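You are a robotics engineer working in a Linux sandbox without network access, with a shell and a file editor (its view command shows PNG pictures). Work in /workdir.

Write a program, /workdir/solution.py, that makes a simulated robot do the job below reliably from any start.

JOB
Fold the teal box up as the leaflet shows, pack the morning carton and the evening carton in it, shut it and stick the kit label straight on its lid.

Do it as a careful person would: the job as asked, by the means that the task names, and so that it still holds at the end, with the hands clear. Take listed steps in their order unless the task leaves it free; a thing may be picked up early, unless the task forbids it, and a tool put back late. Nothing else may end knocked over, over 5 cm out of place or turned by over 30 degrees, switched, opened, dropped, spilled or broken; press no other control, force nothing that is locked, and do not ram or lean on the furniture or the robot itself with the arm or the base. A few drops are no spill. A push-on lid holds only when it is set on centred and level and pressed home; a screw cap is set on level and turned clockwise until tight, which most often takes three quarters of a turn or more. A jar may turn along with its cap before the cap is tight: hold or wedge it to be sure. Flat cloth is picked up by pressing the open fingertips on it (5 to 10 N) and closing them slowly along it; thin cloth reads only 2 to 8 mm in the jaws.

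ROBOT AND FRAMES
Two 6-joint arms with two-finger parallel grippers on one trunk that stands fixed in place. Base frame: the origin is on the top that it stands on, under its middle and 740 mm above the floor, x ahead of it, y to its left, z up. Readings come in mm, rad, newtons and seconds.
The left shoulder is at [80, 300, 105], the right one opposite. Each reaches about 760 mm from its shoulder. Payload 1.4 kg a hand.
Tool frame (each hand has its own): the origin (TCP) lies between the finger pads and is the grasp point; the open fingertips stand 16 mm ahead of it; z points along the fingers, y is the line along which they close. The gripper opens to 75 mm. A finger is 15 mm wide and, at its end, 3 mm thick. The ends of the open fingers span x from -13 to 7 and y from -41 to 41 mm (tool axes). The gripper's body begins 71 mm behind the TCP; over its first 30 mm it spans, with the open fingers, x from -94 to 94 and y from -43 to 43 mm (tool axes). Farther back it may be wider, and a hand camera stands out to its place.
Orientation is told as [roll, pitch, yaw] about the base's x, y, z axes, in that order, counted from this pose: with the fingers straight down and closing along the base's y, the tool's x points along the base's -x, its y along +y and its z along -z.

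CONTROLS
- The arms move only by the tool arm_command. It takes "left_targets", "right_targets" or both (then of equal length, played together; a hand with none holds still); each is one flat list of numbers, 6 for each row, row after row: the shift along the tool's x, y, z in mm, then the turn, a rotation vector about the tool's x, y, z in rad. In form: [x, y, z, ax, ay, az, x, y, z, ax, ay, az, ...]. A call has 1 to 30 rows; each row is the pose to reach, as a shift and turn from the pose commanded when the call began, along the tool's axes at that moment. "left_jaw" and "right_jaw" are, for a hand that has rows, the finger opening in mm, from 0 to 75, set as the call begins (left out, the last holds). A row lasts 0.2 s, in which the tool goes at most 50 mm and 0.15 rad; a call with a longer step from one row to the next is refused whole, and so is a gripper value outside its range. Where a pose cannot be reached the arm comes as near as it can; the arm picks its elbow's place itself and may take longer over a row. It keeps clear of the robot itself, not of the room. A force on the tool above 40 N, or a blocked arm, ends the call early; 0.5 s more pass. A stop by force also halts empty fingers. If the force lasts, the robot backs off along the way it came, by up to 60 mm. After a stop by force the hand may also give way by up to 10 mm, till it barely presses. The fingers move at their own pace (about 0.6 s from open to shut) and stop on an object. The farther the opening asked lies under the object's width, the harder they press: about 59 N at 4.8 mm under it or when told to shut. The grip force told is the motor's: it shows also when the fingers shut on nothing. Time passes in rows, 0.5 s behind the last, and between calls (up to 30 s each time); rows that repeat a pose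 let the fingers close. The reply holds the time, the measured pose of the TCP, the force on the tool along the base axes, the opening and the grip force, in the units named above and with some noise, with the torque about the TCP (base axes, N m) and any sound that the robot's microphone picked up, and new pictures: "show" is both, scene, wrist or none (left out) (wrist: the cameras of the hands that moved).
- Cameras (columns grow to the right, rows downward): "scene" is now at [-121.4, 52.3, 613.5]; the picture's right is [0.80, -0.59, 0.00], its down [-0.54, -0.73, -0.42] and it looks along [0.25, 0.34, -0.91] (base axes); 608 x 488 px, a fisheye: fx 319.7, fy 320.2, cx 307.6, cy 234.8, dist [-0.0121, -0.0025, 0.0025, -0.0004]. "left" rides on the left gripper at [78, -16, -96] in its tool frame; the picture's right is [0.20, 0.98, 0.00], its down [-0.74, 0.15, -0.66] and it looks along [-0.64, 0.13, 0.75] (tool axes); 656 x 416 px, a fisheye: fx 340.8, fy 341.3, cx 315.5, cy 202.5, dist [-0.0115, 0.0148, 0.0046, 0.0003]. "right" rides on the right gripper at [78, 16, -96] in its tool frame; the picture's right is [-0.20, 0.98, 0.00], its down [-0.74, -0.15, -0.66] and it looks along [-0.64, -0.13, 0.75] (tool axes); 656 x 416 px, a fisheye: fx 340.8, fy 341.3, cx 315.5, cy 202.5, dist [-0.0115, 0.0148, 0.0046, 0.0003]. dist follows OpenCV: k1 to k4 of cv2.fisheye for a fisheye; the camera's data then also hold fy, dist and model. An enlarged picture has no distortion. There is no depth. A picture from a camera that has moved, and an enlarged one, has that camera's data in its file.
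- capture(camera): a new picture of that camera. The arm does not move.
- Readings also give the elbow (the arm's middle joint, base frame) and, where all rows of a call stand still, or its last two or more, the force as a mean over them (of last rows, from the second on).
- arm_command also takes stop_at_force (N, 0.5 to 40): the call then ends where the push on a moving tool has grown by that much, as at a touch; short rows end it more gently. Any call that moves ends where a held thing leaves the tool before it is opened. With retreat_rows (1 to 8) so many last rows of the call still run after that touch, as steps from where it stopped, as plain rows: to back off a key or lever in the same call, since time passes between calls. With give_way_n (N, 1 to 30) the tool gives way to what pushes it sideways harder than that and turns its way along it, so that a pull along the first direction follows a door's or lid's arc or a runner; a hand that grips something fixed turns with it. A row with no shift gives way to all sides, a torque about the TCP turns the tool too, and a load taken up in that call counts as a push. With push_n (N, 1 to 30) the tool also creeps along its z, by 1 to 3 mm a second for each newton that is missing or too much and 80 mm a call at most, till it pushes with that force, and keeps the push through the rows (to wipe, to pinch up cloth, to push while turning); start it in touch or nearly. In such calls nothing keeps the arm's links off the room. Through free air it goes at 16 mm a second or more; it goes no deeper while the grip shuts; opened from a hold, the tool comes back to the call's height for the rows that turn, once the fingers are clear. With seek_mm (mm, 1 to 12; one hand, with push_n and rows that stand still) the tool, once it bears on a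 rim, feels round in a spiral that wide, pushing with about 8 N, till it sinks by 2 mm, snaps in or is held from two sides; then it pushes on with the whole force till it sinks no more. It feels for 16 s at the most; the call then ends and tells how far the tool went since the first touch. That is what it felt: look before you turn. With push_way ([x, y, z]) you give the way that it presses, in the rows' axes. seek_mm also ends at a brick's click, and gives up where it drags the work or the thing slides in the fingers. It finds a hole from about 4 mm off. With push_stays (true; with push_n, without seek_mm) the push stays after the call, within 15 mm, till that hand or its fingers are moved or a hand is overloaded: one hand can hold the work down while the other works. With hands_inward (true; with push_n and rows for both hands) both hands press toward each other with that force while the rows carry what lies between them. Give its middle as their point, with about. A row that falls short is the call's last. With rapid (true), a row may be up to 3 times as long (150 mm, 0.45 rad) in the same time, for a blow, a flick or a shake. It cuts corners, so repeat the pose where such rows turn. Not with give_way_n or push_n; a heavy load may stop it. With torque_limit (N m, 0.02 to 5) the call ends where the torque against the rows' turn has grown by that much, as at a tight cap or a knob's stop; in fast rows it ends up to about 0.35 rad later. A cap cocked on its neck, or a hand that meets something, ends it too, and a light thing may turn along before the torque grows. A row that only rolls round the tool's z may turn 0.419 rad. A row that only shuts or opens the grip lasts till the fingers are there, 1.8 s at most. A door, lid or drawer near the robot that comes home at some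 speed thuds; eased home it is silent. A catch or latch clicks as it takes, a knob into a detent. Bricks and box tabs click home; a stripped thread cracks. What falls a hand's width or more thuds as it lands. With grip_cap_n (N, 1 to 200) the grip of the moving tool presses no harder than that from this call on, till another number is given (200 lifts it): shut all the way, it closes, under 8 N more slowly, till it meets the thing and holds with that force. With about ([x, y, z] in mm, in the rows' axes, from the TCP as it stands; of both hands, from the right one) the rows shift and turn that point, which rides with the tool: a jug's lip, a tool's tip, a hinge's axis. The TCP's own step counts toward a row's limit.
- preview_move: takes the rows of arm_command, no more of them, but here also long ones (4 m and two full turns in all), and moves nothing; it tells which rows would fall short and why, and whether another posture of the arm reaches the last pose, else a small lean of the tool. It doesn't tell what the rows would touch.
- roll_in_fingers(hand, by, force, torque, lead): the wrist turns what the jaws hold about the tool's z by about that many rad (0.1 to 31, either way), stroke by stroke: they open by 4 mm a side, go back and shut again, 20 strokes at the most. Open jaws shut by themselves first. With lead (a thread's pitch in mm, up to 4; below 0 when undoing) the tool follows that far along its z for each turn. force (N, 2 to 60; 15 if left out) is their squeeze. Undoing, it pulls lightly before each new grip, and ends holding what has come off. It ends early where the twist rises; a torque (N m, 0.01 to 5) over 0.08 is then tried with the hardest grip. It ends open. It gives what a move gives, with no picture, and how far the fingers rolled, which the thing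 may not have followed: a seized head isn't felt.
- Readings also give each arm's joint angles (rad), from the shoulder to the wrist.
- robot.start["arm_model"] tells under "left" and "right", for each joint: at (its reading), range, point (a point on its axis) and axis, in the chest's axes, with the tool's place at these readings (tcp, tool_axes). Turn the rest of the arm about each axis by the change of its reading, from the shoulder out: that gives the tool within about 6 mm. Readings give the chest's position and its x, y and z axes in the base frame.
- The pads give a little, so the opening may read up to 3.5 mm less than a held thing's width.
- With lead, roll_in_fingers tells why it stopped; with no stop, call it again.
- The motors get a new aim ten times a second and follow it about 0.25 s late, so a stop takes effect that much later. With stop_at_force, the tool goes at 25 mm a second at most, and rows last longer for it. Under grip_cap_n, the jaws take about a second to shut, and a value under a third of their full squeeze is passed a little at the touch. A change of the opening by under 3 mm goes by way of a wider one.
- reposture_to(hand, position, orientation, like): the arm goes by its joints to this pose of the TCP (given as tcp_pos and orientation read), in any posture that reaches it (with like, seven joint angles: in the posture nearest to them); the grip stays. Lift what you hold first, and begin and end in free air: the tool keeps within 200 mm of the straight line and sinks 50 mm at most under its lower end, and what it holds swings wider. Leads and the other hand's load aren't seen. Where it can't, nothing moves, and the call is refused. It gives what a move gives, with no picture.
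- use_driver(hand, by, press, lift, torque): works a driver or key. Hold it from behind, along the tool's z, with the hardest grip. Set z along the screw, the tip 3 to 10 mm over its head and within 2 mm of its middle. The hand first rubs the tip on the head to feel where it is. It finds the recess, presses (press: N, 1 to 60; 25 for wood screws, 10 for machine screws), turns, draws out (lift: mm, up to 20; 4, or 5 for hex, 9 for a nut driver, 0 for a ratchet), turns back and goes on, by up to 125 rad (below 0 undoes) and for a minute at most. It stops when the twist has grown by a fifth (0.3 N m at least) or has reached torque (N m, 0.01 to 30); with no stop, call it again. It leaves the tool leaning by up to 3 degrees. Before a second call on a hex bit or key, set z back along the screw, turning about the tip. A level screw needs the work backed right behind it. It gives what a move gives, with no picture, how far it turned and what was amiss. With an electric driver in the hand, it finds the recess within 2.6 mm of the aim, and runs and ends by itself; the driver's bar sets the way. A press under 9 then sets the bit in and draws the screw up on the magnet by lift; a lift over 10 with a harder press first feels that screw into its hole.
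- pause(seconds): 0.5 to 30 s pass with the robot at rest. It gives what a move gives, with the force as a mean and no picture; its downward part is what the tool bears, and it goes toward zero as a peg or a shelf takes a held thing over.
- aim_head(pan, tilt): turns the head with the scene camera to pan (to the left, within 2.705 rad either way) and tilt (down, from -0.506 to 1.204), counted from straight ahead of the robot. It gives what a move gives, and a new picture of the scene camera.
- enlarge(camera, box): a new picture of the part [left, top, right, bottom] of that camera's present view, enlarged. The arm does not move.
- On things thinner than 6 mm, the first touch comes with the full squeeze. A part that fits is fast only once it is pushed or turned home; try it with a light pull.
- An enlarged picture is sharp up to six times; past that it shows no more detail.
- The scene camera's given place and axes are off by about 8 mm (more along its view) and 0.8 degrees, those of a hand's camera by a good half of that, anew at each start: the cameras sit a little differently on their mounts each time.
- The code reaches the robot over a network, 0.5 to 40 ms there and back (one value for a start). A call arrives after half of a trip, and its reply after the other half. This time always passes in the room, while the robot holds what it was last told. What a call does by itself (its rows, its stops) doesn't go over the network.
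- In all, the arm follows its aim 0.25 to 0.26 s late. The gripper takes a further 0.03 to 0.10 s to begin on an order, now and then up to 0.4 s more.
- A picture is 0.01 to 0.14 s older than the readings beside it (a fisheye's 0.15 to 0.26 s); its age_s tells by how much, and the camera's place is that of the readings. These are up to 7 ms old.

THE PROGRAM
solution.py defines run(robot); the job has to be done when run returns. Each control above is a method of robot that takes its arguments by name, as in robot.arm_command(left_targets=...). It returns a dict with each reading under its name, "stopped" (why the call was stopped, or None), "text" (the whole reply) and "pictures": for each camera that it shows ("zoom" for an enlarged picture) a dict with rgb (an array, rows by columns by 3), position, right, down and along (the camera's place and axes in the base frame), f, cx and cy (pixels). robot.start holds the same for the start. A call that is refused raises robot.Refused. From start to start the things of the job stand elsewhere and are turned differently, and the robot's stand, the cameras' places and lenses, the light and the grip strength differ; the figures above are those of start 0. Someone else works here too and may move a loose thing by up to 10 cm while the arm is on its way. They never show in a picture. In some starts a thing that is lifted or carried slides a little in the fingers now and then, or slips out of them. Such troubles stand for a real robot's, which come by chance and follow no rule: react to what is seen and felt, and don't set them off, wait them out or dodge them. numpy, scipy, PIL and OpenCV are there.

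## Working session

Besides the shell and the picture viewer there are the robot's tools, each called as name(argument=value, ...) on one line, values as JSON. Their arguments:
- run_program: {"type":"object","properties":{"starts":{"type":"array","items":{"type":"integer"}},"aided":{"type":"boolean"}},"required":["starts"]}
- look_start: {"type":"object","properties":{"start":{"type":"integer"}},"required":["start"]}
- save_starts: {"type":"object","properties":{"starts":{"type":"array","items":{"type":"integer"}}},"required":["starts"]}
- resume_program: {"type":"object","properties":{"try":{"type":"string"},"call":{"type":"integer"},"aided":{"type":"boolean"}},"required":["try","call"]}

Start 0 reads:
clock: 0.0
left_tcp_pos: [396.0, 295.0, 112.2]
left_orientation: [-0.007, 0.019, 0.004]
left_force: [-0.1, -0.3, 0.6]
left_wrist_torque: [0.01, -0.01, 0.02]
left_gripper_width: 74.8
left_gripper_force: 0.2
left_joint angles: [0.009, 0.44, 0.0, 1.34, 1.381, 1.562, 0.012]
left_elbow: [194.9, 299.0, 344.8]
right_tcp_pos: [396.3, -295.6, 118.9]
right_orientation: [0.009, 0.035, -0.005]
right_force: [1.0, -0.1, -0.2]
right_wrist_torque: [0.0, 0.01, -0.02]
right_gripper_width: 75.0
right_gripper_force: 0.0
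right_joint angles: [0.007, 0.459, 0.0, 1.288, 1.429, 1.562, 0.012]
right_elbow: [198.3, -298.0, 340.8]
chest position: [0.0, -0.1, 105.1]
chest axes: [[1.0, 0.0, 0.0], [0.0, 1.0, 0.0], [0.0, 0.0, 1.0]]
head pan, tilt: [0.934, 1.134]
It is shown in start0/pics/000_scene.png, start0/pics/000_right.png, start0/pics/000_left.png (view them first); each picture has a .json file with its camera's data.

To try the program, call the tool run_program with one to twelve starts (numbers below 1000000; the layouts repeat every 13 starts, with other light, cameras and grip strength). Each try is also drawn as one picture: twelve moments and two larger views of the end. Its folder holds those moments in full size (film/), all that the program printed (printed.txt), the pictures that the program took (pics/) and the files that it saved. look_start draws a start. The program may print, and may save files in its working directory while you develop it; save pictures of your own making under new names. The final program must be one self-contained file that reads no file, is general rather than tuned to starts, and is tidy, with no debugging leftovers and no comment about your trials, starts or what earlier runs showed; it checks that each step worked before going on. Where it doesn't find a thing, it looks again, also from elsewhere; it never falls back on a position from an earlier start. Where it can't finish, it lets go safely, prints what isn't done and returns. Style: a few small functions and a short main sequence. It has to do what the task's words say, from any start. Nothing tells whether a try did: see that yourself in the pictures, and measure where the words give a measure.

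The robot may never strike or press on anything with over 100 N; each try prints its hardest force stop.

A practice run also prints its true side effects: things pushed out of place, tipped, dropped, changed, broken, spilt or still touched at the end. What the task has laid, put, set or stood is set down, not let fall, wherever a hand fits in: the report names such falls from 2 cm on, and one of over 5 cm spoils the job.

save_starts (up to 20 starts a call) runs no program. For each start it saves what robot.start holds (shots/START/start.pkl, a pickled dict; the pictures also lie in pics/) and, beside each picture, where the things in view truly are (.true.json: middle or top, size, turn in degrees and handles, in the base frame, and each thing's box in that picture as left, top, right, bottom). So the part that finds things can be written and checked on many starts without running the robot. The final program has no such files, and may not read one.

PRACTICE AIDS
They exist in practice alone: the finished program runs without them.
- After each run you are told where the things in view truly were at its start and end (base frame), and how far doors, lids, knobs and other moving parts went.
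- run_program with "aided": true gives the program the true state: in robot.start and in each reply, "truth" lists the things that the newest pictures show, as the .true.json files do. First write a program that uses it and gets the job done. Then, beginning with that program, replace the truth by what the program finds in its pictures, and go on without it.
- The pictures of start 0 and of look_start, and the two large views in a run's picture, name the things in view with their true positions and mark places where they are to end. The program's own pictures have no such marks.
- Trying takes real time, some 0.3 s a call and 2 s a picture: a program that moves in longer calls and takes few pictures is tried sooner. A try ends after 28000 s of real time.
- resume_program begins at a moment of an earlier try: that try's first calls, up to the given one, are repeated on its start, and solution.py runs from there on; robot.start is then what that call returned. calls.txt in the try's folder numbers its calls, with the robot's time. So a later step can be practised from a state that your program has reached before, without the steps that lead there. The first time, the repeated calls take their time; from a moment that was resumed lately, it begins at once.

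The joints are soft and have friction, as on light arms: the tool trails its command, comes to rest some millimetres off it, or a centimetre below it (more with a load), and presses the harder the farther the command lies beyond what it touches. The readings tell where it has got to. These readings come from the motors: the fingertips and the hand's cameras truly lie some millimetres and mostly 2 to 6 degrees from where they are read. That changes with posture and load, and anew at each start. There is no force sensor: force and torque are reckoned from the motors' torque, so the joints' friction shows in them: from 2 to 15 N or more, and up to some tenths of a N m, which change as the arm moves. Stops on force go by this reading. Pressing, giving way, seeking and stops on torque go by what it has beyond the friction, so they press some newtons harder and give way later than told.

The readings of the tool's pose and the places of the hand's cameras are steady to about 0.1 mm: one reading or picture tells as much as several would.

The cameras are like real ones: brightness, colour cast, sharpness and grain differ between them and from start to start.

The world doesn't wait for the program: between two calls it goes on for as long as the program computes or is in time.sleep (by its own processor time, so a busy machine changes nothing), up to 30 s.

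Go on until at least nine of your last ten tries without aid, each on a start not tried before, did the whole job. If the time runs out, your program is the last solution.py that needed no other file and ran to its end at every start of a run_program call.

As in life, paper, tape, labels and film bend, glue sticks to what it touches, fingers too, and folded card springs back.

```bash
cd /workdir && ls -laR . | head -50 && cat start0/pics/*.json && nproc && free -g
```

```text
.:
total 16
drwxr-xr-x  4 agent agent 4096 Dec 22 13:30 .
drwxr-xr-x 22 root  root  4096 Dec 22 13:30 ..
drwxr-xr-x  2 agent agent 4096 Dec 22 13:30 pics
drwxr-xr-x  3 agent agent 4096 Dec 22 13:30 start0

./pics:
total 8
drwxr-xr-x 2 agent agent 4096 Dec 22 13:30 .
drwxr-xr-x 4 agent agent 4096 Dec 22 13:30 ..

./start0:
total 12
drwxr-xr-x 3 agent agent 4096 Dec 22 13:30 .
drwxr-xr-x 4 agent agent 4096 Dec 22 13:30 ..
drwxr-xr-x 2 agent agent 4096 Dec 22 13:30 pics

./start0/pics:
total 1016
drwxr-xr-x 2 agent agent   4096 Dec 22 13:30 .
drwxr-xr-x 3 agent agent   4096 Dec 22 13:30 ..
-rw-r--r-- 1 agent agent    272 Jan  1  1970 000_left.json
-rw-r--r-- 1 agent agent 319369 Jan  1  1970 000_left.png
-rw-r--r-- 1 agent agent    270 Jan  1  1970 000_right.json
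-rw-r--r-- 1 agent agent 290364 Jan  1  1970 000_right.png
-rw-r--r-- 1 agent agent    271 Jan  1  1970 000_scene.json
-rw-r--r-- 1 agent agent 406105 Jan  1  1970 000_scene.png
{"position": [320.4, 279.4, 211.8], "right": [-0.2051, 0.9787, -0.0035], "down": [0.7505, 0.1597, 0.6413], "along": [0.6282, 0.1289, -0.7673], "f": 340.8, "cx": 315.5, "cy": 202.5, "fy": 341.3, "dist": [-0.0115, 0.0148, 0.0046, 0.0003], "model": "fisheye", "age_s": 0.174}{"position": [322.2, -279.9, 218.8], "right": [0.2091, 0.9779, 0.0014], "down": [0.76, -0.1635, 0.629], "along": [0.6153, -0.1304, -0.7774], "f": 340.8, "cx": 315.5, "cy": 202.5, "fy": 341.3, "dist": [-0.0115, 0.0148, 0.0046, 0.0003], "model": "fisheye", "age_s": 0.232}{"position": [-121.4, 52.3, 613.5], "right": [0.8041, -0.5945, 0.0], "down": [-0.539, -0.7289, -0.4221], "along": [0.251, 0.3394, -0.9065], "f": 319.7, "cx": 307.6, "cy": 234.8, "fy": 320.2, "dist": [-0.0121, -0.0025, 0.0025, -0.0004], "model": "fisheye", "age_s": 0.233}2
               total        used        free      shared  buff/cache   available
Mem:               3           0           3           0           0           3
Swap:              0           0           0
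```

View /workdir/start0/pics/000_scene.png

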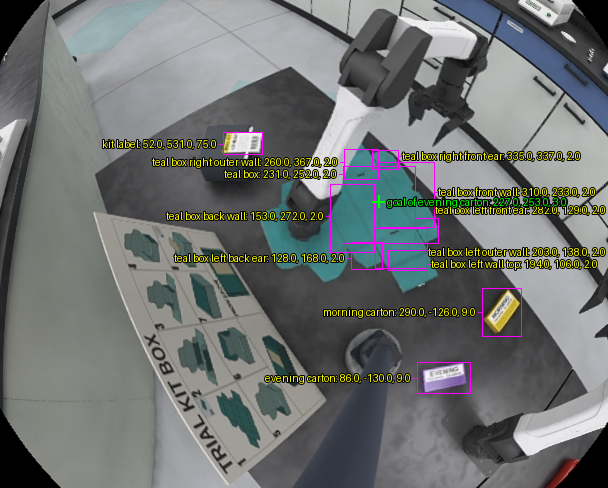

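View /workdir/start0/pics/000_left.png

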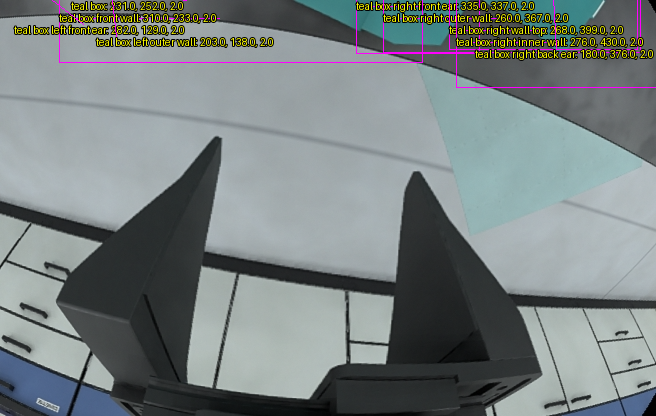

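View /workdir/start0/pics/000_right.png

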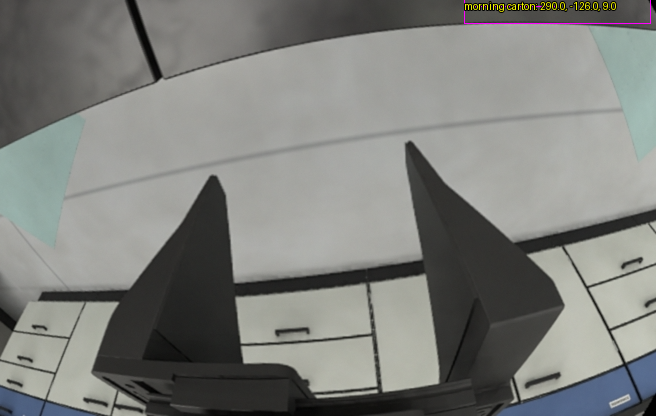

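save_starts(starts=[0,1,2,3,4,5,6,7,8,9,10,11,12])

```text
shots/0: start.pkl, pics/000_scene.true.json, pics/000_right.true.json, pics/000_left.true.json
shots/1: start.pkl, pics/000_scene.true.json, pics/000_right.true.json, pics/000_left.true.json
shots/2: start.pkl, pics/000_scene.true.json, pics/000_right.true.json, pics/000_left.true.json
shots/3: start.pkl, pics/000_scene.true.json, pics/000_right.true.json, pics/000_left.true.json
shots/4: start.pkl, pics/000_scene.true.json, pics/000_right.true.json, pics/000_left.true.json
shots/5: start.pkl, pics/000_scene.true.json, pics/000_right.true.json, pics/000_left.true.json
shots/6: start.pkl, pics/000_scene.true.json, pics/000_right.true.json, pics/000_left.true.json
shots/7: start.pkl, pics/000_scene.true.json, pics/000_right.true.json, pics/000_left.true.json
shots/8: start.pkl, pics/000_scene.true.json, pics/000_right.true.json, pics/000_left.true.json
shots/9: start.pkl, pics/000_scene.true.json, pics/000_right.true.json, pics/000_left.true.json
shots/10: start.pkl, pics/000_scene.true.json, pics/000_right.true.json, pics/000_left.true.json
shots/11: start.pkl, pics/000_scene.true.json, pics/000_right.true.json, pics/000_left.true.json
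shots/12: start.pkl, pics/000_scene.true.json, pics/000_right.true.json, pics/000_left.true.json
```

```bash
cd /workdir && cat shots/0/pics/000_scene.true.json | python3 -c "
import json,sys
d=json.load(sys.stdin)
print(type(d))
for t in (d if isinstance(d,list) else d.items()): print(t)
"; python3 -c "
import pickle
d=pickle.load(open('shots/0/start.pkl','rb'))
for k,v in d.items():
    if k=='pictures':
        for c,p in v.items(): print(c,{a:(b if a!='rgb' else b.shape) for a,b in p.items()})
    else: print(k,':',v)
"; ls shots/0/pics; python3 -c "import cv2, scipy, numpy; print(cv2.__version__, scipy.__version__, numpy.__version__)"; pip list 2>/dev/null
```

```text
<class 'dict'>
('time_s', 0.0)
('things', [{'name': 'teal box', 'centre': [231.0, 252.0, 2.0], 'size': [176.0, 103.0, 3.0], 'yaw': 76.0, 'tilt': 0, 'foot_top_z': [0.0, 3.0], 'box': [343, 166, 415, 243]}, {'name': 'morning carton', 'centre': [290.0, -126.0, 9.0], 'size': [92.0, 45.0, 17.0], 'yaw': 3.0, 'tilt': 0, 'foot_top_z': [0.0, 17.0], 'box': [482, 288, 521, 336]}, {'name': 'teal box inside', 'top': [227.0, 253.0, 3.0], 'size': [132.0, 76.0], 'yaw': 76.0}, {'name': 'evening carton', 'centre': [86.0, -130.0, 9.0], 'size': [92.0, 45.0, 17.0], 'yaw': -33.0, 'tilt': 0, 'foot_top_z': [0.0, 17.0], 'box': [417, 362, 470, 393]}, {'name': 'kit label', 'centre': [52.0, 531.0, 75.0], 'size': [60.0, 85.0, 0.0], 'yaw': 52.0, 'tilt': 0, 'foot_top_z': [74.0, 76.0], 'box': [223, 132, 262, 154]}, {'name': 'teal box right front ear', 'centre': [335.0, 337.0, 2.0], 'handles': [[335.0, 354.0, 2.0]], 'moves': 'turns', 'axis': [0.97, -0.24, 0.0], 'pivot': [331.0, 315.0, 2.0], 'now': -0.0, 'shut_open': [90.0, 0.0], 'box': [372, 150, 398, 169]}, {'name': 'teal box front wall', 'centre': [310.0, 233.0, 2.0], 'moves': 'turns',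 'axis': [-0.24, -0.97, 0.0], 'pivot': [281.0, 240.0, 2.0], 'now': 0.0, 'shut_open': [90.0, 0.0], 'box': [379, 162, 434, 227]}, {'name': 'teal box right outer wall', 'centre': [260.0, 367.0, 2.0], 'moves': 'turns', 'axis': [0.97, -0.24, 0.0], 'pivot': [253.0, 338.0, 2.0], 'now': -0.0, 'shut_open': [90.0, 0.0], 'box': [344, 149, 378, 179]}, {'name': 'teal box right wall top', 'centre': [268.0, 399.0, 2.0], 'moves': 'turns', 'axis': [0.97, -0.24, 0.0], 'pivot': [267.0, 395.0, 2.0], 'now': -0.0, 'shut_open': [90.0, 0.0]}, {'name': 'teal box right inner wall', 'centre': [276.0, 430.0, 2.0], 'handles': [[281.0, 450.0, 2.0]], 'moves': 'turns', 'axis': [0.97, -0.24, 0.0], 'pivot': [269.0, 402.0, 2.0], 'now': -0.0, 'shut_open': [90.0, 0.0]}, {'name': 'teal box left front ear', 'centre': [282.0, 129.0, 2.0], 'handles': [[274.0, 113.0, 2.0]], 'moves': 'turns', 'axis': [-0.97, 0.24, 0.0], 'pivot': [290.0, 150.0, 2.0], 'now': -0.0, 'shut_open': [90.0, 0.0], 'box': [415, 218, 438, 243]}, {'name': 'teal box right back ear', 'centre': [180.0, 376.0, 2.0], 'handles': [[188.0, 391.0, 2.0]], 'moves': 'turns', 'axis': [0.97, -0.24, 0.0], 'pivot': [173.0, 355.0, 2.0], 'now': 0.0, 'shut_open': [90.0, 0.0]}, {'name': 'teal box back wall', 'centre': [153.0, 272.0, 2.0], 'moves': 'turns', 'axis': [0.24, 0.97, 0.0], 'pivot': [181.0, 265.0, 2.0], 'now': -0.0, 'shut_open': [90.0, 0.0], 'box': [330, 184, 374, 252]}, {'name': 'teal box left outer wall', 'centre': [203.0, 138.0, 2.0], 'moves': 'turns', 'axis': [-0.97, 0.24, 0.0], 'pivot': [210.0, 167.0, 2.0], 'now': -0.0, 'shut_open': [90.0, 0.0], 'box': [375, 228, 427, 268]}, {'name': 'teal box left wall top', 'centre': [194.0, 106.0, 2.0], 'moves': 'turns', 'axis': [-0.97, 0.24, 0.0], 'pivot': [195.0, 109.0, 2.0], 'now': -0.0, 'shut_open': [90.0, 0.0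], 'box': [388, 250, 427, 270]}, {'name': 'teal box left back ear', 'centre': [128.0, 168.0, 2.0], 'handles': [[127.0, 150.0, 2.0]], 'moves': 'turns', 'axis': [-0.97, 0.24, 0.0], 'pivot': [131.0, 190.0, 2.0], 'now': 0.0, 'shut_open': [90.0, 0.0], 'box': [351, 242, 382, 269]}])
stopped : None
text : clock: 0.0
left_tcp_pos: [396.0, 295.0, 112.2]
left_orientation: [-0.007, 0.019, 0.004]
left_force: [-0.1, -0.3, 0.6]
left_wrist_torque: [0.01, -0.01, 0.02]
left_gripper_width: 74.8
left_gripper_force: 0.2
left_joint angles: [0.009, 0.44, 0.0, 1.34, 1.381, 1.562, 0.012]
left_elbow: [194.9, 299.0, 344.8]
right_tcp_pos: [396.3, -295.6, 118.9]
right_orientation: [0.009, 0.035, -0.005]
right_force: [1.0, -0.1, -0.2]
right_wrist_torque: [0.0, 0.01, -0.02]
right_gripper_width: 75.0
right_gripper_force: 0.0
right_joint angles: [0.007, 0.459, 0.0, 1.288, 1.429, 1.562, 0.012]
right_elbow: [198.3, -298.0, 340.8]
chest position: [0.0, -0.1, 105.1]
chest axes: [[1.0, 0.0, 0.0], [0.0, 1.0, 0.0], [0.0, 0.0, 1.0]]
head pan, tilt: [0.934, 1.134]
clock : 0.0
left_tcp_pos : [396.0, 295.0, 112.2]
left_orientation : [-0.007, 0.019, 0.004]
left_force : [-0.1, -0.3, 0.6]
left_wrist_torque : [0.01, -0.01, 0.02]
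left_gripper_width : 74.8
left_gripper_force : 0.2
left_joint angles : [0.009, 0.44, 0.0, 1.34, 1.381, 1.562, 0.012]
left_elbow : [194.9, 299.0, 344.8]
right_tcp_pos : [396.3, -295.6, 118.9]
right_orientation : [0.009, 0.035, -0.005]
right_force : [1.0, -0.1, -0.2]
right_wrist_torque : [0.0, 0.01, -0.02]
right_gripper_width : 75.0
right_gripper_force : 0.0
right_joint angles : [0.007, 0.459, 0.0, 1.288, 1.429, 1.562, 0.012]
right_elbow : [198.3, -298.0, 340.8]
chest position : [0.0, -0.1, 105.1]
chest axes : [[1.0, 0.0, 0.0], [0.0, 1.0, 0.0], [0.0, 0.0, 1.0]]
head pan, tilt : [0.934, 1.134]
scene {'position': array([-121.4,   52.3,  613.5]), 'right': array([ 0.8041, -0.5945,  0.    ]), 'down': array([-0.539 , -0.7289, -0.4221]), 'along': array([ 0.251 ,  0.3394, -0.9065]), 'f': 319.7, 'cx': 307.6, 'cy': 234.8, 'fy': 320.2, 'dist': array([-0.0121, -0.0025,  0.0025, -0.0004]), 'model': 'fisheye', 'age_s': 0.233, 'rgb': (488, 608, 3)}
right {'position': array([ 322.2, -279.9,  218.8]), 'right': array([0.2091, 0.9779, 0.0014]), 'down': array([ 0.76  , -0.1635,  0.629 ]), 'along': array([ 0.6153, -0.1304, -0.7774]), 'f': 340.8, 'cx': 315.5, 'cy': 202.5, 'fy': 341.3, 'dist': array([-0.0115,  0.0148,  0.0046,  0.0003]), 'model': 'fisheye', 'age_s': 0.232, 'rgb': (416, 656, 3)}
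left {'position': array([320.4, 279.4, 211.8]), 'right': array([-0.2051,  0.9787, -0.0035]), 'down': array([0.7505, 0.1597, 0.6413]), 'along': array([ 0.6282,  0.1289, -0.7673]), 'f': 340.8, 'cx': 315.5, 'cy': 202.5, 'fy': 341.3, 'dist': array([-0.0115,  0.0148,  0.0046,  0.0003]), 'model': 'fisheye', 'age_s': 0.174, 'rgb': (416, 656, 3)}
arm_model : {'left': {'at': [0.0089, 0.44052, 0.0, 1.33989, 1.38038, 1.56294, 0.01204], 'range': [[-2.58309, 3.01942], [-1.53589, 2.05949], [0.0, 0.0], [0.03491, 3.05433], [-1.53589, 1.53589], [0.03491, 3.10669], [-2.05949, 2.05949]], 'point': [[60.0, 300.0, -40.9], [80.0, 299.8, 0.0], [80.0, 299.8, 0.0], [192.6, 298.8, 238.8], [444.7, 296.5, 246.5], [482.8, 296.2, 171.7], [442.6, 296.3, 137.2]], 'axis': [[0.0, 0.0, -1.0], [0.0089, 1.0, 0.0], [0.0, 0.0, 0.0], [0.0089, 1.0, 0.0], [0.0089, 1.0, 0.0], [0.9998, -0.0089, -0.0194], [0.0194, 0.0077, 0.9998]], 'slides': [False, False, False, False, False, False, False], 'tcp': [396.0, 295.2, 7.1], 'tool_axes': [[-0.9998, -0.0032, 0.0195], [-0.0034, 1.0, -0.0077], [-0.0194, -0.0077, -0.9998]]}, 'right': {'at': [0.0075, 0.45989, 0.0, 1.2884, 1.42873, 1.5619, 0.01274], 'range': [[-2.58309, 3.01942], [-1.53589, 2.05949], [0.0, 0.0], [0.03491, 3.05433], [-1.53589, 1.53589], [0.03491, 3.10669], [-2.05949, 2.05949]], 'point': [[60.0, -300.0, -40.9], [80.0, -299.8, 0.0], [80.0, -299.8, 0.0], [197.2, -299.0, 236.6], [448.9, -297.1, 252.4], [485.8, -296.8, 177.0], [445.0, -296.8, 143.2]], 'axis': [[0.0, 0.0, 1.0], [-0.0074, 1.0, 0.0], [0.0, 0.0, 0.0], [-0.0074, 1.0, 0.0], [-0.0074, 1.0, 0.0], [-0.9993, -0.0074, 0.0354], [-0.0355, 0.0087, -0.9993]], 'slides': [False, False, False, False, False, False, False], 'tcp': [396.4, -295.5, 13.8], 'tool_axes': [[-0.9994, 0.0053, 0.0355], [0.0056, 0.9999, 0.0085],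 [-0.0355, 0.0087, -0.9993]]}}
000_left.json
000_left.png
000_left.true.json
000_right.json
000_right.png
000_right.true.json
000_scene.json
000_scene.png
000_scene.true.json
4.12.0 1.16.1 2.3.5
```

```bash
cd /workdir && python3 -c "
import json,pickle
import numpy as np
from PIL import Image
ims=[]
for s in range(13):
    d=pickle.load(open(f'shots/{s}/start.pkl','rb'))
    print('---',s,d['head pan, tilt'],d['pictures']['scene']['position'],d['left_tcp_pos'],d['right_tcp_pos'],d['chest position'], d['pictures']['scene']['rgb'].shape, d['pictures']['scene']['f'], d['pictures']['left']['rgb'].shape,d['pictures']['left']['f'], d['pictures']['left'].get('model'))
    seen=set()
    for c in ['scene','left','right']:
        t=json.load(open(f'shots/{s}/pics/000_{c}.true.json'))['things']
        for x in t:
            if x['name'] in seen: continue
            seen.add(x['name'])
            if not x['name'].startswith('teal box ') or x['name']=='teal box inside': print('  ',x['name'],x.get('centre',x.get('top')),x.get('size'),x.get('yaw'))
    ims.append(Image.fromarray(d['pictures']['scene']['rgb']).resize((608,488)))
W=Image.new('RGB',(608*3,488*2))
for i in range(6): W.paste(ims[i+1],((i%3)*608,(i//3)*488))
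W.save('pics/m1.png')
for i in range(6): W.paste(ims[i+7],((i%3)*608,(i//3)*488))
W.save('pics/m2.png')
"; python3 -m pip list 2>/dev/null; python3 -c "import mujoco" ; python3 -c "import matplotlib"
```

```text
--- 0 [0.934, 1.134] [-121.4   52.3  613.5] [396.0, 295.0, 112.2] [396.3, -295.6, 118.9] [0.0, -0.1, 105.1] (488, 608, 3) 319.7 (416, 656, 3) 340.8 fisheye
   teal box [231.0, 252.0, 2.0] [176.0, 103.0, 3.0] 76.0
   morning carton [290.0, -126.0, 9.0] [92.0, 45.0, 17.0] 3.0
   teal box inside [227.0, 253.0, 3.0] [132.0, 76.0] 76.0
   evening carton [86.0, -130.0, 9.0] [92.0, 45.0, 17.0] -33.0
   kit label [52.0, 531.0, 75.0] [60.0, 85.0, 0.0] 52.0
--- 1 [-0.468, 0.944] [-89.3 -35.7 627.3] [396.3, 295.8, 112.0] [396.0, -295.2, 119.0] [-0.1, -0.0, 104.7] (488, 608, 3) 319.7 (416, 656, 3) 340.8 fisheye
   teal box [199.0, -129.0, 2.0] [176.0, 103.0, 3.0] 125.0
   morning carton [187.0, -470.0, 9.0] [92.0, 45.0, 17.0] 18.0
   teal box inside [196.0, -131.0, 3.0] [132.0, 76.0] 125.0
   evening carton [65.0, -475.0, 9.0] [92.0, 45.0, 17.0] 57.0
   kit label [228.0, 170.0, 75.0] [60.0, 85.0, 0.0] 94.0
   label feeder [188.0, 167.0, 38.0] [120.0, 118.0, 75.0] 94.0
--- 2 [-0.134, 1.063] [-90.   -9.5 618.3] [396.1, 294.5, 117.1] [397.0, -295.3, 118.7] [0.1, 0.3, 105.1] (488, 608, 3) 319.7 (416, 656, 3) 340.8 fisheye
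   teal box [240.0, -308.0, 2.0] [176.0, 103.0, 3.0] 83.0
   morning carton [29.0, -480.0, 9.0] [92.0, 45.0, 17.0] -102.0
   teal box inside [236.0, -308.0, 3.0] [132.0, 76.0] 83.0
   evening carton [181.0, -645.0, 9.0] [92.0, 45.0, 17.0] 31.0
   kit label [186.0, 142.0, 75.0] [60.0, 85.0, 0.0] 117.0
--- 3 [0.588, 1.1] [-103.5   37.7  615.9] [396.5, 294.8, 117.3] [395.9, -295.1, 124.1] [-0.1, -0.0, 104.9] (488, 608, 3) 319.7 (416, 656, 3) 340.8 fisheye
   teal box [187.0, 137.0, 2.0] [176.0, 103.0, 3.0] 58.0
   morning carton [224.0, -156.0, 9.0] [92.0, 45.0, 17.0] -128.0
   teal box inside [184.0, 139.0, 3.0] [132.0, 76.0] 58.0
   evening carton [43.0, -148.0, 9.0] [92.0, 45.0, 17.0] 5.0
   kit label [146.0, 476.0, 75.0] [60.0, 85.0, 0.0] 88.0
   label feeder [106.0, 478.0, 38.0] [120.0, 118.0, 75.0] 88.0
--- 4 [-0.195, 1.157] [-97.9 -12.4 612.1] [395.4, 295.0, 115.0] [397.5, -295.1, 121.0] [-0.1, -0.0, 104.9] (488, 608, 3) 319.7 (416, 656, 3) 340.8 fisheye
   teal box [133.0, -89.0, 2.0] [176.0, 103.0, 3.0] -75.0
   morning carton [34.0, 162.0, 9.0] [92.0, 45.0, 17.0] -162.0
   teal box inside [137.0, -88.0, 3.0] [132.0, 76.0] -75.0
   evening carton [225.0, 220.0, 9.0] [92.0, 45.0, 17.0] -73.0
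   kit label [243.0, -424.0, 75.0] [60.0, 85.0, 0.0] -94.0
   label feeder [283.0, -427.0, 38.0] [120.0, 118.0, 75.0] -94.0
   box leaflet [503.0, -2.0, 133.0] [420.0, 193.0, 265.0] -87.0
--- 5 [0.14, 1.119] [-94.3   9.3 614.4] [392.2, 295.5, 117.0] [396.4, -295.7, 122.7] [0.0, 0.1, 105.0] (488, 608, 3) 319.7 (416, 656, 3) 340.8 fisheye
   teal box [173.0, 134.0, 2.0] [176.0, 103.0, 3.0] 104.0
   morning carton [195.0, -190.0, 9.0] [92.0, 45.0, 17.0] 50.0
   teal box inside [169.0, 133.0, 3.0] [132.0, 76.0] 104.0
   evening carton [31.0, -116.0, 9.0] [92.0, 45.0, 17.0] -81.0
   kit label [139.0, 497.0, 75.0] [60.0, 85.0, 0.0] 99.0
   label feeder [99.0, 490.0, 38.0] [120.0, 118.0, 75.0] 99.0
--- 6 [-0.211, 0.777] [-72.8 -18.8 641.4] [395.8, 294.6, 120.3] [398.0, -296.1, 126.0] [-0.1, -0.0, 104.9] (488, 608, 3) 319.7 (416, 656, 3) 340.8 fisheye
   teal box [149.0, -120.0, 2.0] [176.0, 103.0, 3.0] -121.0
   morning carton [236.0, 274.0, 9.0] [92.0, 45.0, 17.0] 45.0
   teal box inside [152.0, -122.0, 3.0] [132.0, 76.0] -121.0
   evening carton [127.0, 210.0, 9.0] [92.0, 45.0, 17.0] 85.0
   kit label [195.0, -466.0, 75.0] [60.0, 85.0, 0.0] -121.0
   box leaflet [506.0, -97.0, 133.0] [420.0, 193.0, 265.0] -88.0
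   label feeder [229.0, -486.0, 38.0] [120.0, 118.0, 75.0] -121.0
--- 7 [0.023, 1.018] [-85.9   1.6 621.7] [395.6, 295.9, 113.6] [398.3, -295.8, 118.5] [-0.1, -0.1, 104.9] (488, 608, 3) 319.7 (416, 656, 3) 340.8 fisheye
   teal box [190.0, 196.0, 2.0] [176.0, 103.0, 3.0] 79.0
   morning carton [204.0, -224.0, 9.0] [92.0, 45.0, 17.0] -160.0
   teal box inside [186.0, 197.0, 3.0] [132.0, 76.0] 79.0
   evening carton [51.0, -125.0, 9.0] [92.0, 45.0, 17.0] -166.0
   kit label [224.0, 475.0, 75.0] [60.0, 85.0, 0.0] 93.0
   label feeder [184.0, 472.0, 38.0] [120.0, 118.0, 75.0] 93.0
--- 8 [-0.862, 1.068] [-114.3  -53.4  617.9] [396.9, 295.1, 112.8] [396.3, -296.0, 119.6] [-0.1, -0.1, 104.8] (488, 608, 3) 319.7 (416, 656, 3) 340.8 fisheye
   teal box [219.0, -226.0, 2.0] [176.0, 103.0, 3.0] 103.0
   morning carton [17.0, -433.0, 9.0] [92.0, 45.0, 17.0] -9.0
   teal box inside [215.0, -227.0, 3.0] [132.0, 76.0] 103.0
   evening carton [87.0, -522.0, 9.0] [92.0, 45.0, 17.0] 150.0
   kit label [242.0, 86.0, 75.0] [60.0, 85.0, 0.0] 81.0
   label feeder [202.0, 92.0, 38.0] [120.0, 118.0, 75.0] 81.0
--- 9 [-0.326, 0.972] [-86.7 -24.7 625.1] [396.3, 295.2, 112.2] [396.7, -295.9, 118.5] [-0.1, -0.1, 105.2] (488, 608, 3) 319.7 (416, 656, 3) 340.8 fisheye
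   teal box [137.0, -119.0, 2.0] [176.0, 103.0, 3.0] 70.0
   morning carton [111.0, -463.0, 9.0] [92.0, 45.0, 17.0] -177.0
   teal box inside [133.0, -118.0, 3.0] [132.0, 76.0] 70.0
   evening carton [230.0, -484.0, 9.0] [92.0, 45.0, 17.0] 8.0
   kit label [239.0, 150.0, 75.0] [60.0, 85.0, 0.0] 51.0
   label feeder [207.0, 176.0, 38.0] [120.0, 118.0, 75.0] 51.0
--- 10 [-0.288, 0.775] [-74.4 -25.4 641.6] [395.0, 295.2, 113.0] [396.6, -295.6, 118.9] [-0.2, 0.0, 104.8] (488, 608, 3) 319.7 (416, 656, 3) 340.8 fisheye
   teal box [262.0, -20.0, 2.0] [176.0, 103.0, 3.0] 93.0
   morning carton [205.0, -449.0, 9.0] [92.0, 45.0, 17.0] 78.0
   teal box inside [258.0, -20.0, 3.0] [132.0, 76.0] 93.0
   evening carton [261.0, -321.0, 9.0] [92.0, 45.0, 17.0] 141.0
   kit label [266.0, 375.0, 75.0] [60.0, 85.0, 0.0] 127.0
   label feeder [234.0, 351.0, 38.0] [120.0, 118.0, 75.0] 127.0
--- 11 [-0.251, 1.187] [-101.1  -15.2  610.2] [398.2, 295.3, 114.0] [305.8, -295.7, 124.7] [0.0, -0.1, 105.1] (488, 608, 3) 319.7 (416, 656, 3) 340.8 fisheye
   teal box [128.0, -96.0, 2.0] [176.0, 103.0, 3.0] -88.0
   morning carton [9.0, 159.0, 9.0] [92.0, 45.0, 17.0] -96.0
   teal box inside [132.0, -96.0, 3.0] [132.0, 76.0] -88.0
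   evening carton [277.0, 137.0, 9.0] [92.0, 45.0, 17.0] 154.0
   kit label [185.0, -477.0, 75.0] [60.0, 85.0, 0.0] -90.0
   box leaflet [454.0, -314.0, 133.0] [420.0, 193.0, 265.0] -103.0
   label feeder [225.0, -477.0, 38.0] [120.0, 118.0, 75.0] -90.0
--- 12 [0.117, 1.201] [-100.7    7.   609.4] [397.1, 294.6, 113.4] [398.3, -294.8, 119.4] [-0.1, 0.1, 105.0] (488, 608, 3) 319.7 (416, 656, 3) 340.8 fisheye
   teal box [167.0, 159.0, 2.0] [176.0, 103.0, 3.0] 84.0
   morning carton [244.0, -248.0, 9.0] [92.0, 45.0, 17.0] 177.0
   teal box inside [163.0, 159.0, 3.0] [132.0, 76.0] 84.0
   evening carton [140.0, -160.0, 9.0] [92.0, 45.0, 17.0] -37.0
   kit label [170.0, 506.0, 75.0] [60.0, 85.0, 0.0] 116.0
   label feeder [134.0, 488.0, 38.0] [120.0, 118.0, 75.0] 116.0Traceback (most recent call last):
  File "<string>", line 1, in <module>
    import matplotlib
ModuleNotFoundError: No module named 'matplotlib'
```

View /workdir/pics/m1.png

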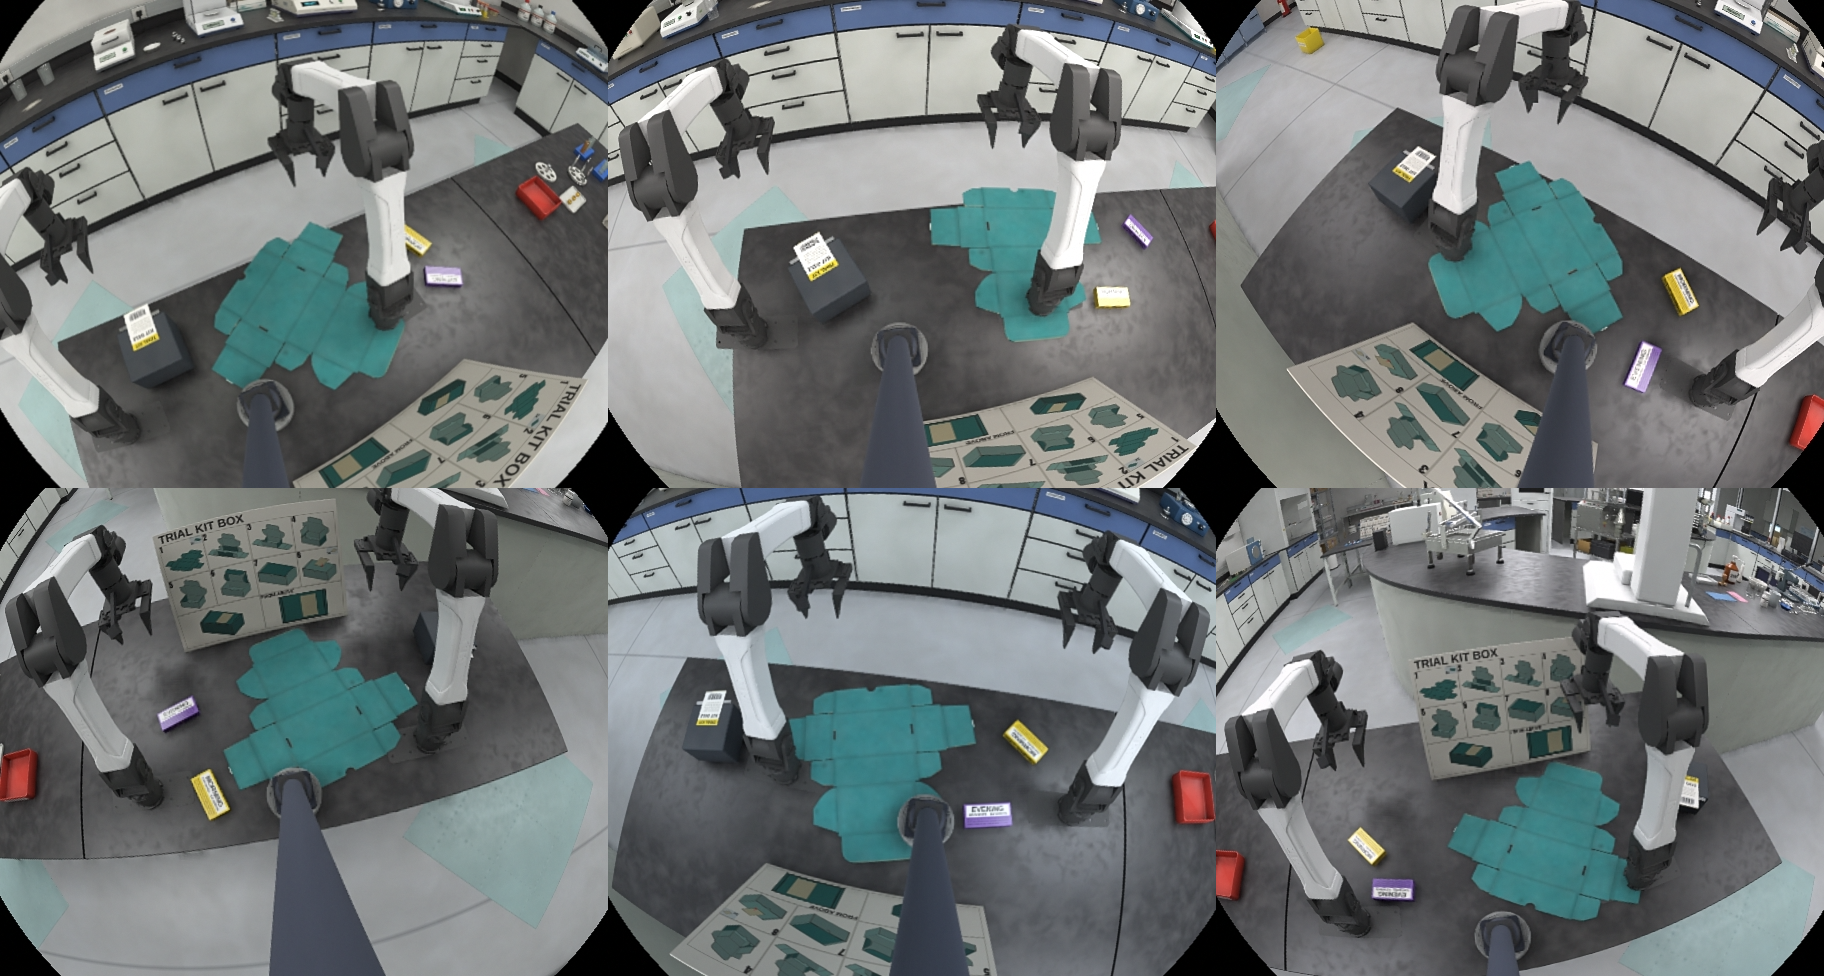

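View /workdir/pics/m2.png

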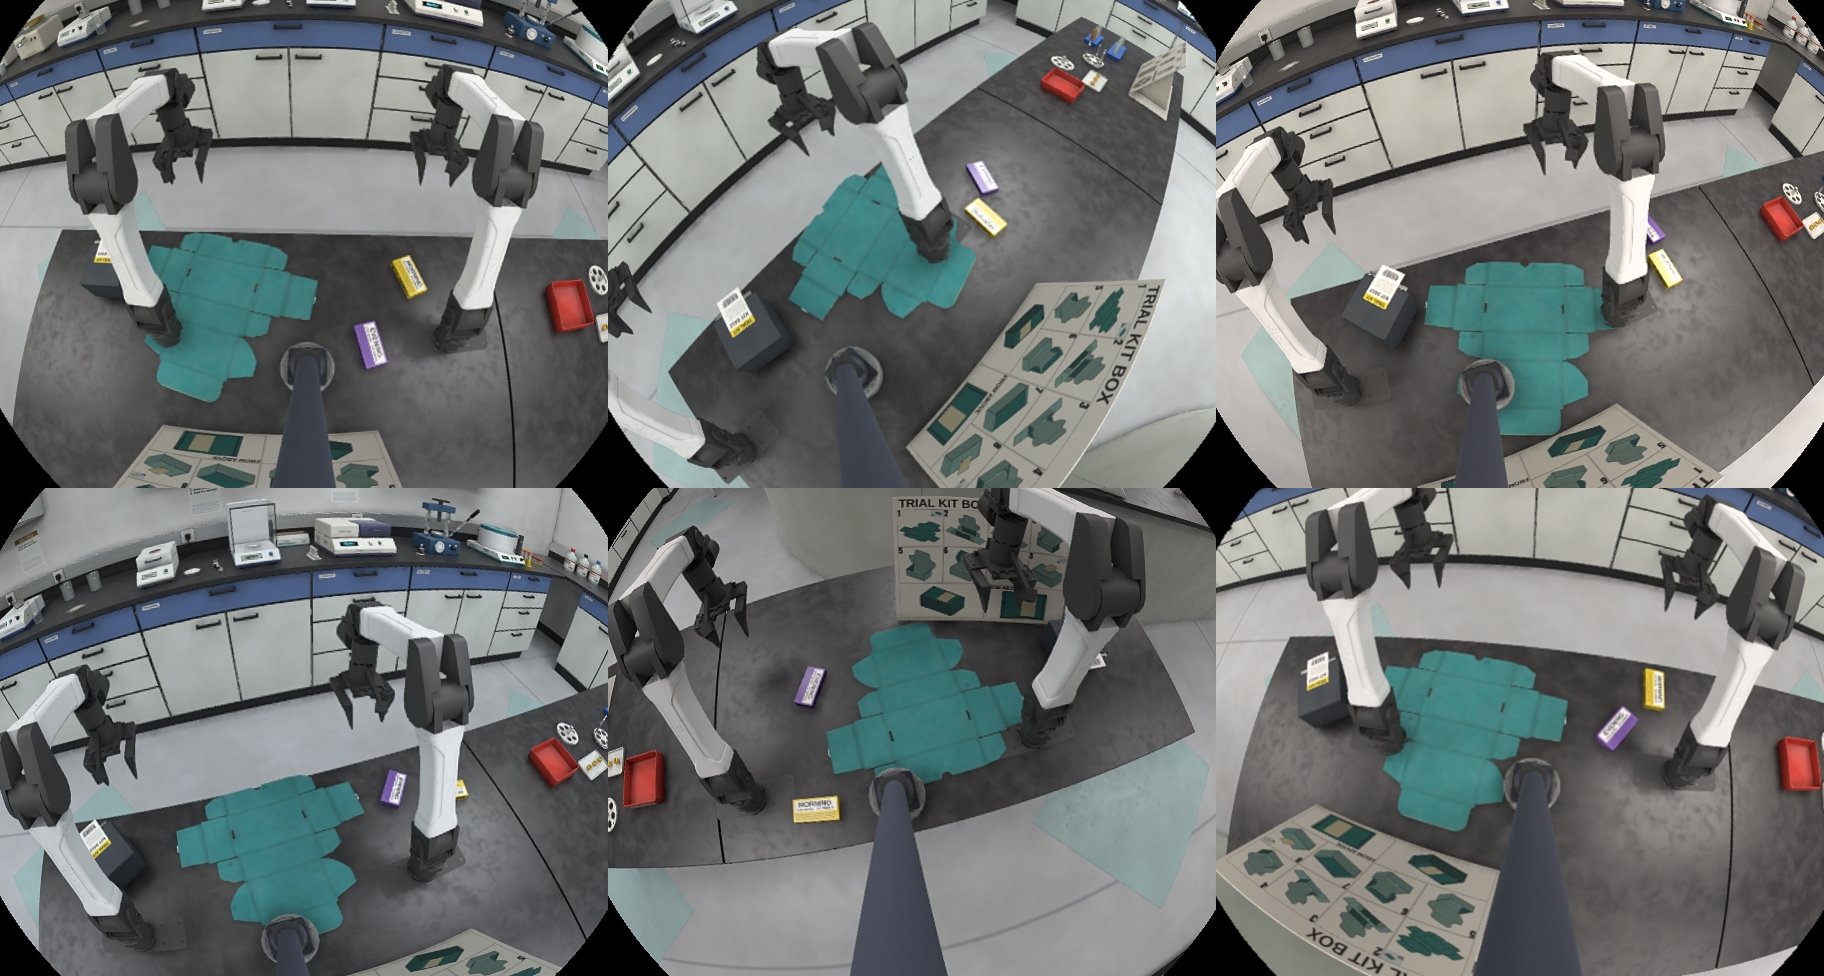

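```bash
cd /workdir && cat > solution.py <<'EOF'
import numpy as np, pickle, json
def run(robot):
    print([m for m in dir(robot) if not m.startswith('_')])
    for t in robot.start['truth'] if isinstance(robot.start['truth'],list) else robot.start['truth'].items(): print(t)
    r=robot.aim_head(pan=0.0,tilt=0.72)
    print(r['text'])
    for b in ([200,150,420,320],[200,150,310,235],[305,150,415,235],[200,200,310,285],[305,200,415,285],[240,240,400,320]):
        r=robot.enlarge(camera='scene',box=b)
        p=r['pictures']['zoom']; print({k:(v if k!='rgb' else v.shape) for k,v in p.items()})
    r=robot.aim_head(pan=-0.25,tilt=1.15)
    for b in ([190,120,440,320],):
        r=robot.enlarge(camera='scene',box=b)
    print(r['text'])
    for t in r['truth']: print(t)
EOF
```

```text
(no output)
```

run_program(starts=[4], aided=true)

```text
start 4: the program ran to its end; ended at 3 s after 9 calls; force stops 0; side effects: none; picture: runs/002_start4/film.png
truly, at the start (base frame, mm): teal box middle [133.0, -89.0, 2.0], turned -75.0 degrees; morning carton middle [34.0, 162.0, 9.0], turned -162.0 degrees; teal box inside top [137.0, -88.0, 3.0], turned -75.0 degrees; evening carton middle [225.0, 220.0, 9.0], turned -73.0 degrees; kit label middle [243.0, -424.0, 75.0], turned -94.0 degrees; label feeder middle [283.0, -427.0, 38.0], turned -94.0 degrees; teal box right lid wing middle [314.0, -143.0, 2.0], turned to 0.0 degrees (shut 90.0, open 0.0); teal box right back ear middle [238.0, -173.0, 2.0], turned to 0.0 degrees (shut 90.0, open 0.0); teal box right inner wall middle [180.0, -266.0, 2.0], turned to -0.0 degrees (shut 90.0, open 0.0); teal box right wall top middle [172.0, -235.0, 2.0], turned to -0.0 degrees (shut 90.0, open 0.0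); teal box right outer wall middle [163.0, -203.0, 2.0], turned to -0.0 degrees (shut 90.0, open 0.0); teal box tuck flap middle [362.0, -29.0, 2.0], turned to -0.0 degrees (shut 90.0, open 0.0); teal box lid middle [288.0, -48.0, 2.0], turned to -0.0 degrees (shut 90.0, open 0.0); teal box left lid wing middle [264.0, 47.0, 2.0], turned to 0.0 degrees (shut 90.0, open 0.0); box leaflet middle [503.0, -2.0, 133.0], turned -87.0 degrees; teal box back wall middle [212.0, -68.0, 2.0], turned to -0.0 degrees (shut 90.0, open 0.0)
truly, at the end (base frame, mm): teal box middle [133.0, -89.0, 2.0], turned -75.0 degrees; morning carton middle [34.0, 162.0, 9.0], turned -162.0 degrees; teal box inside top [137.0, -88.0, 3.0], turned -75.0 degrees; evening carton middle [225.0, 220.0, 9.0], turned -73.0 degrees; kit label middle [243.0, -424.0, 75.0], turned -94.0 degrees; label feeder middle [283.0, -427.0, 38.0], turned -94.0 degrees; teal box right lid wing middle [314.0, -143.0, 2.0], turned to 0.0 degrees (shut 90.0, open 0.0); teal box right back ear middle [238.0, -173.0, 2.0], turned to 0.0 degrees (shut 90.0, open 0.0); teal box right inner wall middle [180.0, -266.0, 2.0], turned to -0.0 degrees (shut 90.0, open 0.0); teal box right wall top middle [172.0, -235.0, 2.0], turned to -0.0 degrees (shut 90.0, open 0.0); teal box right outer wall middle [163.0, -203.0, 2.0], turned to -0.0 degrees (shut 90.0, open 0.0); teal box tuck flap middle [362.0, -29.0, 2.0], turned to -0.0 degrees (shut 90.0, open 0.0); teal box lid middle [288.0, -48.0, 2.0], turned to -0.0 degrees (shut 90.0, open 0.0); teal box left lid wing middle [264.0, 47.0, 2.0], turned to 0.0 degrees (shut 90.0, open 0.0); box leaflet middle [503.0, -2.0, 133.0], turned -87.0 degrees; teal box back wall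 middle [212.0, -68.0, 2.0], turned to -0.0 degrees (shut 90.0, open 0.0)
truly, parts that move: teal box right lid wing turns from 90 (shut) to 0 (open) degrees: 0 at the start, 0 to 0 on the way, 0 at the end; teal box right back ear turns from 90 (shut) to 0 (open) degrees: 0 at the start, 0 to 0 on the way, 0 at the end; teal box right inner wall turns from 90 (shut) to 0 (open) degrees: -0 at the start, -0 to -0 on the way, -0 at the end; teal box right wall top turns from 90 (shut) to 0 (open) degrees: -0 at the start, -0 to -0 on the way, -0 at the end; teal box right outer wall turns from 90 (shut) to 0 (open) degrees: -0 at the start, -0 to -0 on the way, -0 at the end; teal box tuck flap turns from 90 (shut) to 0 (open) degrees: -0 at the start, -0 to -0 on the way, -0 at the end; teal box lid turns from 90 (shut) to 0 (open) degrees: -0 at the start, -0 to -0 on the way, -0 at the end; teal box left lid wing turns from 90 (shut) to 0 (open) degrees: 0 at the start, 0 to 0 on the way, 0 at the end
'yaw': -162.0, 'tilt': 0, 'foot_top_z': [0.0, 17.0]}
{'name': 'teal box inside', 'top': [137.0, -88.0, 3.0], 'size': [132.0, 76.0], 'yaw': -75.0}
{'name': 'evening carton', 'centre': [225.0, 220.0, 9.0], 'size': [92.0, 45.0, 17.0], 'yaw': -73.0, 'tilt': 0, 'foot_top_z': [0.0, 17.0]}
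{'name': 'kit label', 'centre': [243.0, -424.0, 75.0], 'size': [60.0, 85.0, 0.0], 'yaw': -94.0, 'tilt': 0, 'foot_top_z': [74.0, 76.0]}
{'name': 'label feeder', 'centre': [283.0, -427.0, 38.0], 'size': [120.0, 118.0, 75.0], 'yaw': -94.0, 'tilt': 0, 'foot_top_z': [0.0, 75.0]}
{'name': 'teal box right lid wing', 'centre': [314.0, -143.0, 2.0], 'handles': [[329.0, -160.0, 2.0]], 'moves': 'turns', 'axis': [-0.97, -0.25, 0.0], 'pivot': [306.0, -123.0, 2.0], 'now': 0.0, 'shut_open': [90.0, 0.0]}
{'name': 'teal box right back ear', 'centre': [238.0, -173.0, 2.0], 'handles': [[238.0, -190.0, 2.0]], 'moves': 'turns', 'axis': [-0.97, -0.25, 0.0], 'pivot': [234.0, -150.0, 2.0], 'now': 0.0, 'shut_open': [90.0, 0.0]}
{'name': 'teal box right inner wall', 'centre': [180.0, -266.0, 2.0], 'handles': [[185.0, -286.0, 2.0]], 'moves': 'turns', 'axis': [-0.97, -0.25, 0.0], 'pivot': [173.0, -238.0, 2.0], 'now': -0.0, 'shut_open': [90.0, 0.0]}
{'name': 'teal box right wall top', 'centre': [172.0, -235.0, 2.0], 'moves': 'turns', 'axis': [-0.97, -0.25, 0.0], 'pivot': [171.0, -231.0, 2.0], 'now': -0.0, 'shut_open': [90.0, 0.0]}
{'name': 'teal box right outer wall', 'centre': [163.0, -203.0, 2.0], 'moves': 'turns', 'axis': [-0.97, -0.25, 0.0], 'pivot': [156.0, -174.0, 2.0], 'now': -0.0, 'shut_open': [90.0, 0.0]}
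{'name': 'teal box tuck flap', 'centre': [362.0, -29.0, 2.0], 'handles': [[379.0, -24.0, 2.0]], 'moves': 'turns', 'axis': [0.25, -0.97, 0.0], 'pivot': [336.0, -35.0, 2.0], 'now': -0.0, 'shut_open': [90.0, 0.0]}
{'name': 'teal box lid', 'centre': [288.0, -48.0, 2.0], 'moves': 'turns', 'axis': [0.25, -0.97, 0.0], 'pivot': [240.0, -61.0, 2.0], 'now': -0.0, 'shut_open': [90.0, 0.0]}
{'name': 'teal box left lid wing', 'centre': [264.0, 47.0, 2.0], 'handles': [[268.0, 70.0, 2.0]], 'moves': 'turns', 'axis': [0.97, 0.25, 0.0], 'pivot': [267.0, 26.0, 2.0], 'now': 0.0, 'shut_open': [90.0, 0.0]}
{'name': 'box leaflet', 'centre': [503.0, -2.0, 133.0], 'size': [420.0, 193.0, 265.0], 'yaw': -87.0, 'tilt': 0, 'foot_top_z': [0.0, 265.0]}
{'name': 'teal box back wall', 'centre': [212.0, -68.0, 2.0], 'moves': 'turns', 'axis': [0.25, -0.97, 0.0], 'pivot': [183.0, -76.0, 2.0], 'now': -0.0, 'shut_open': [90.0, 0.0]}
```

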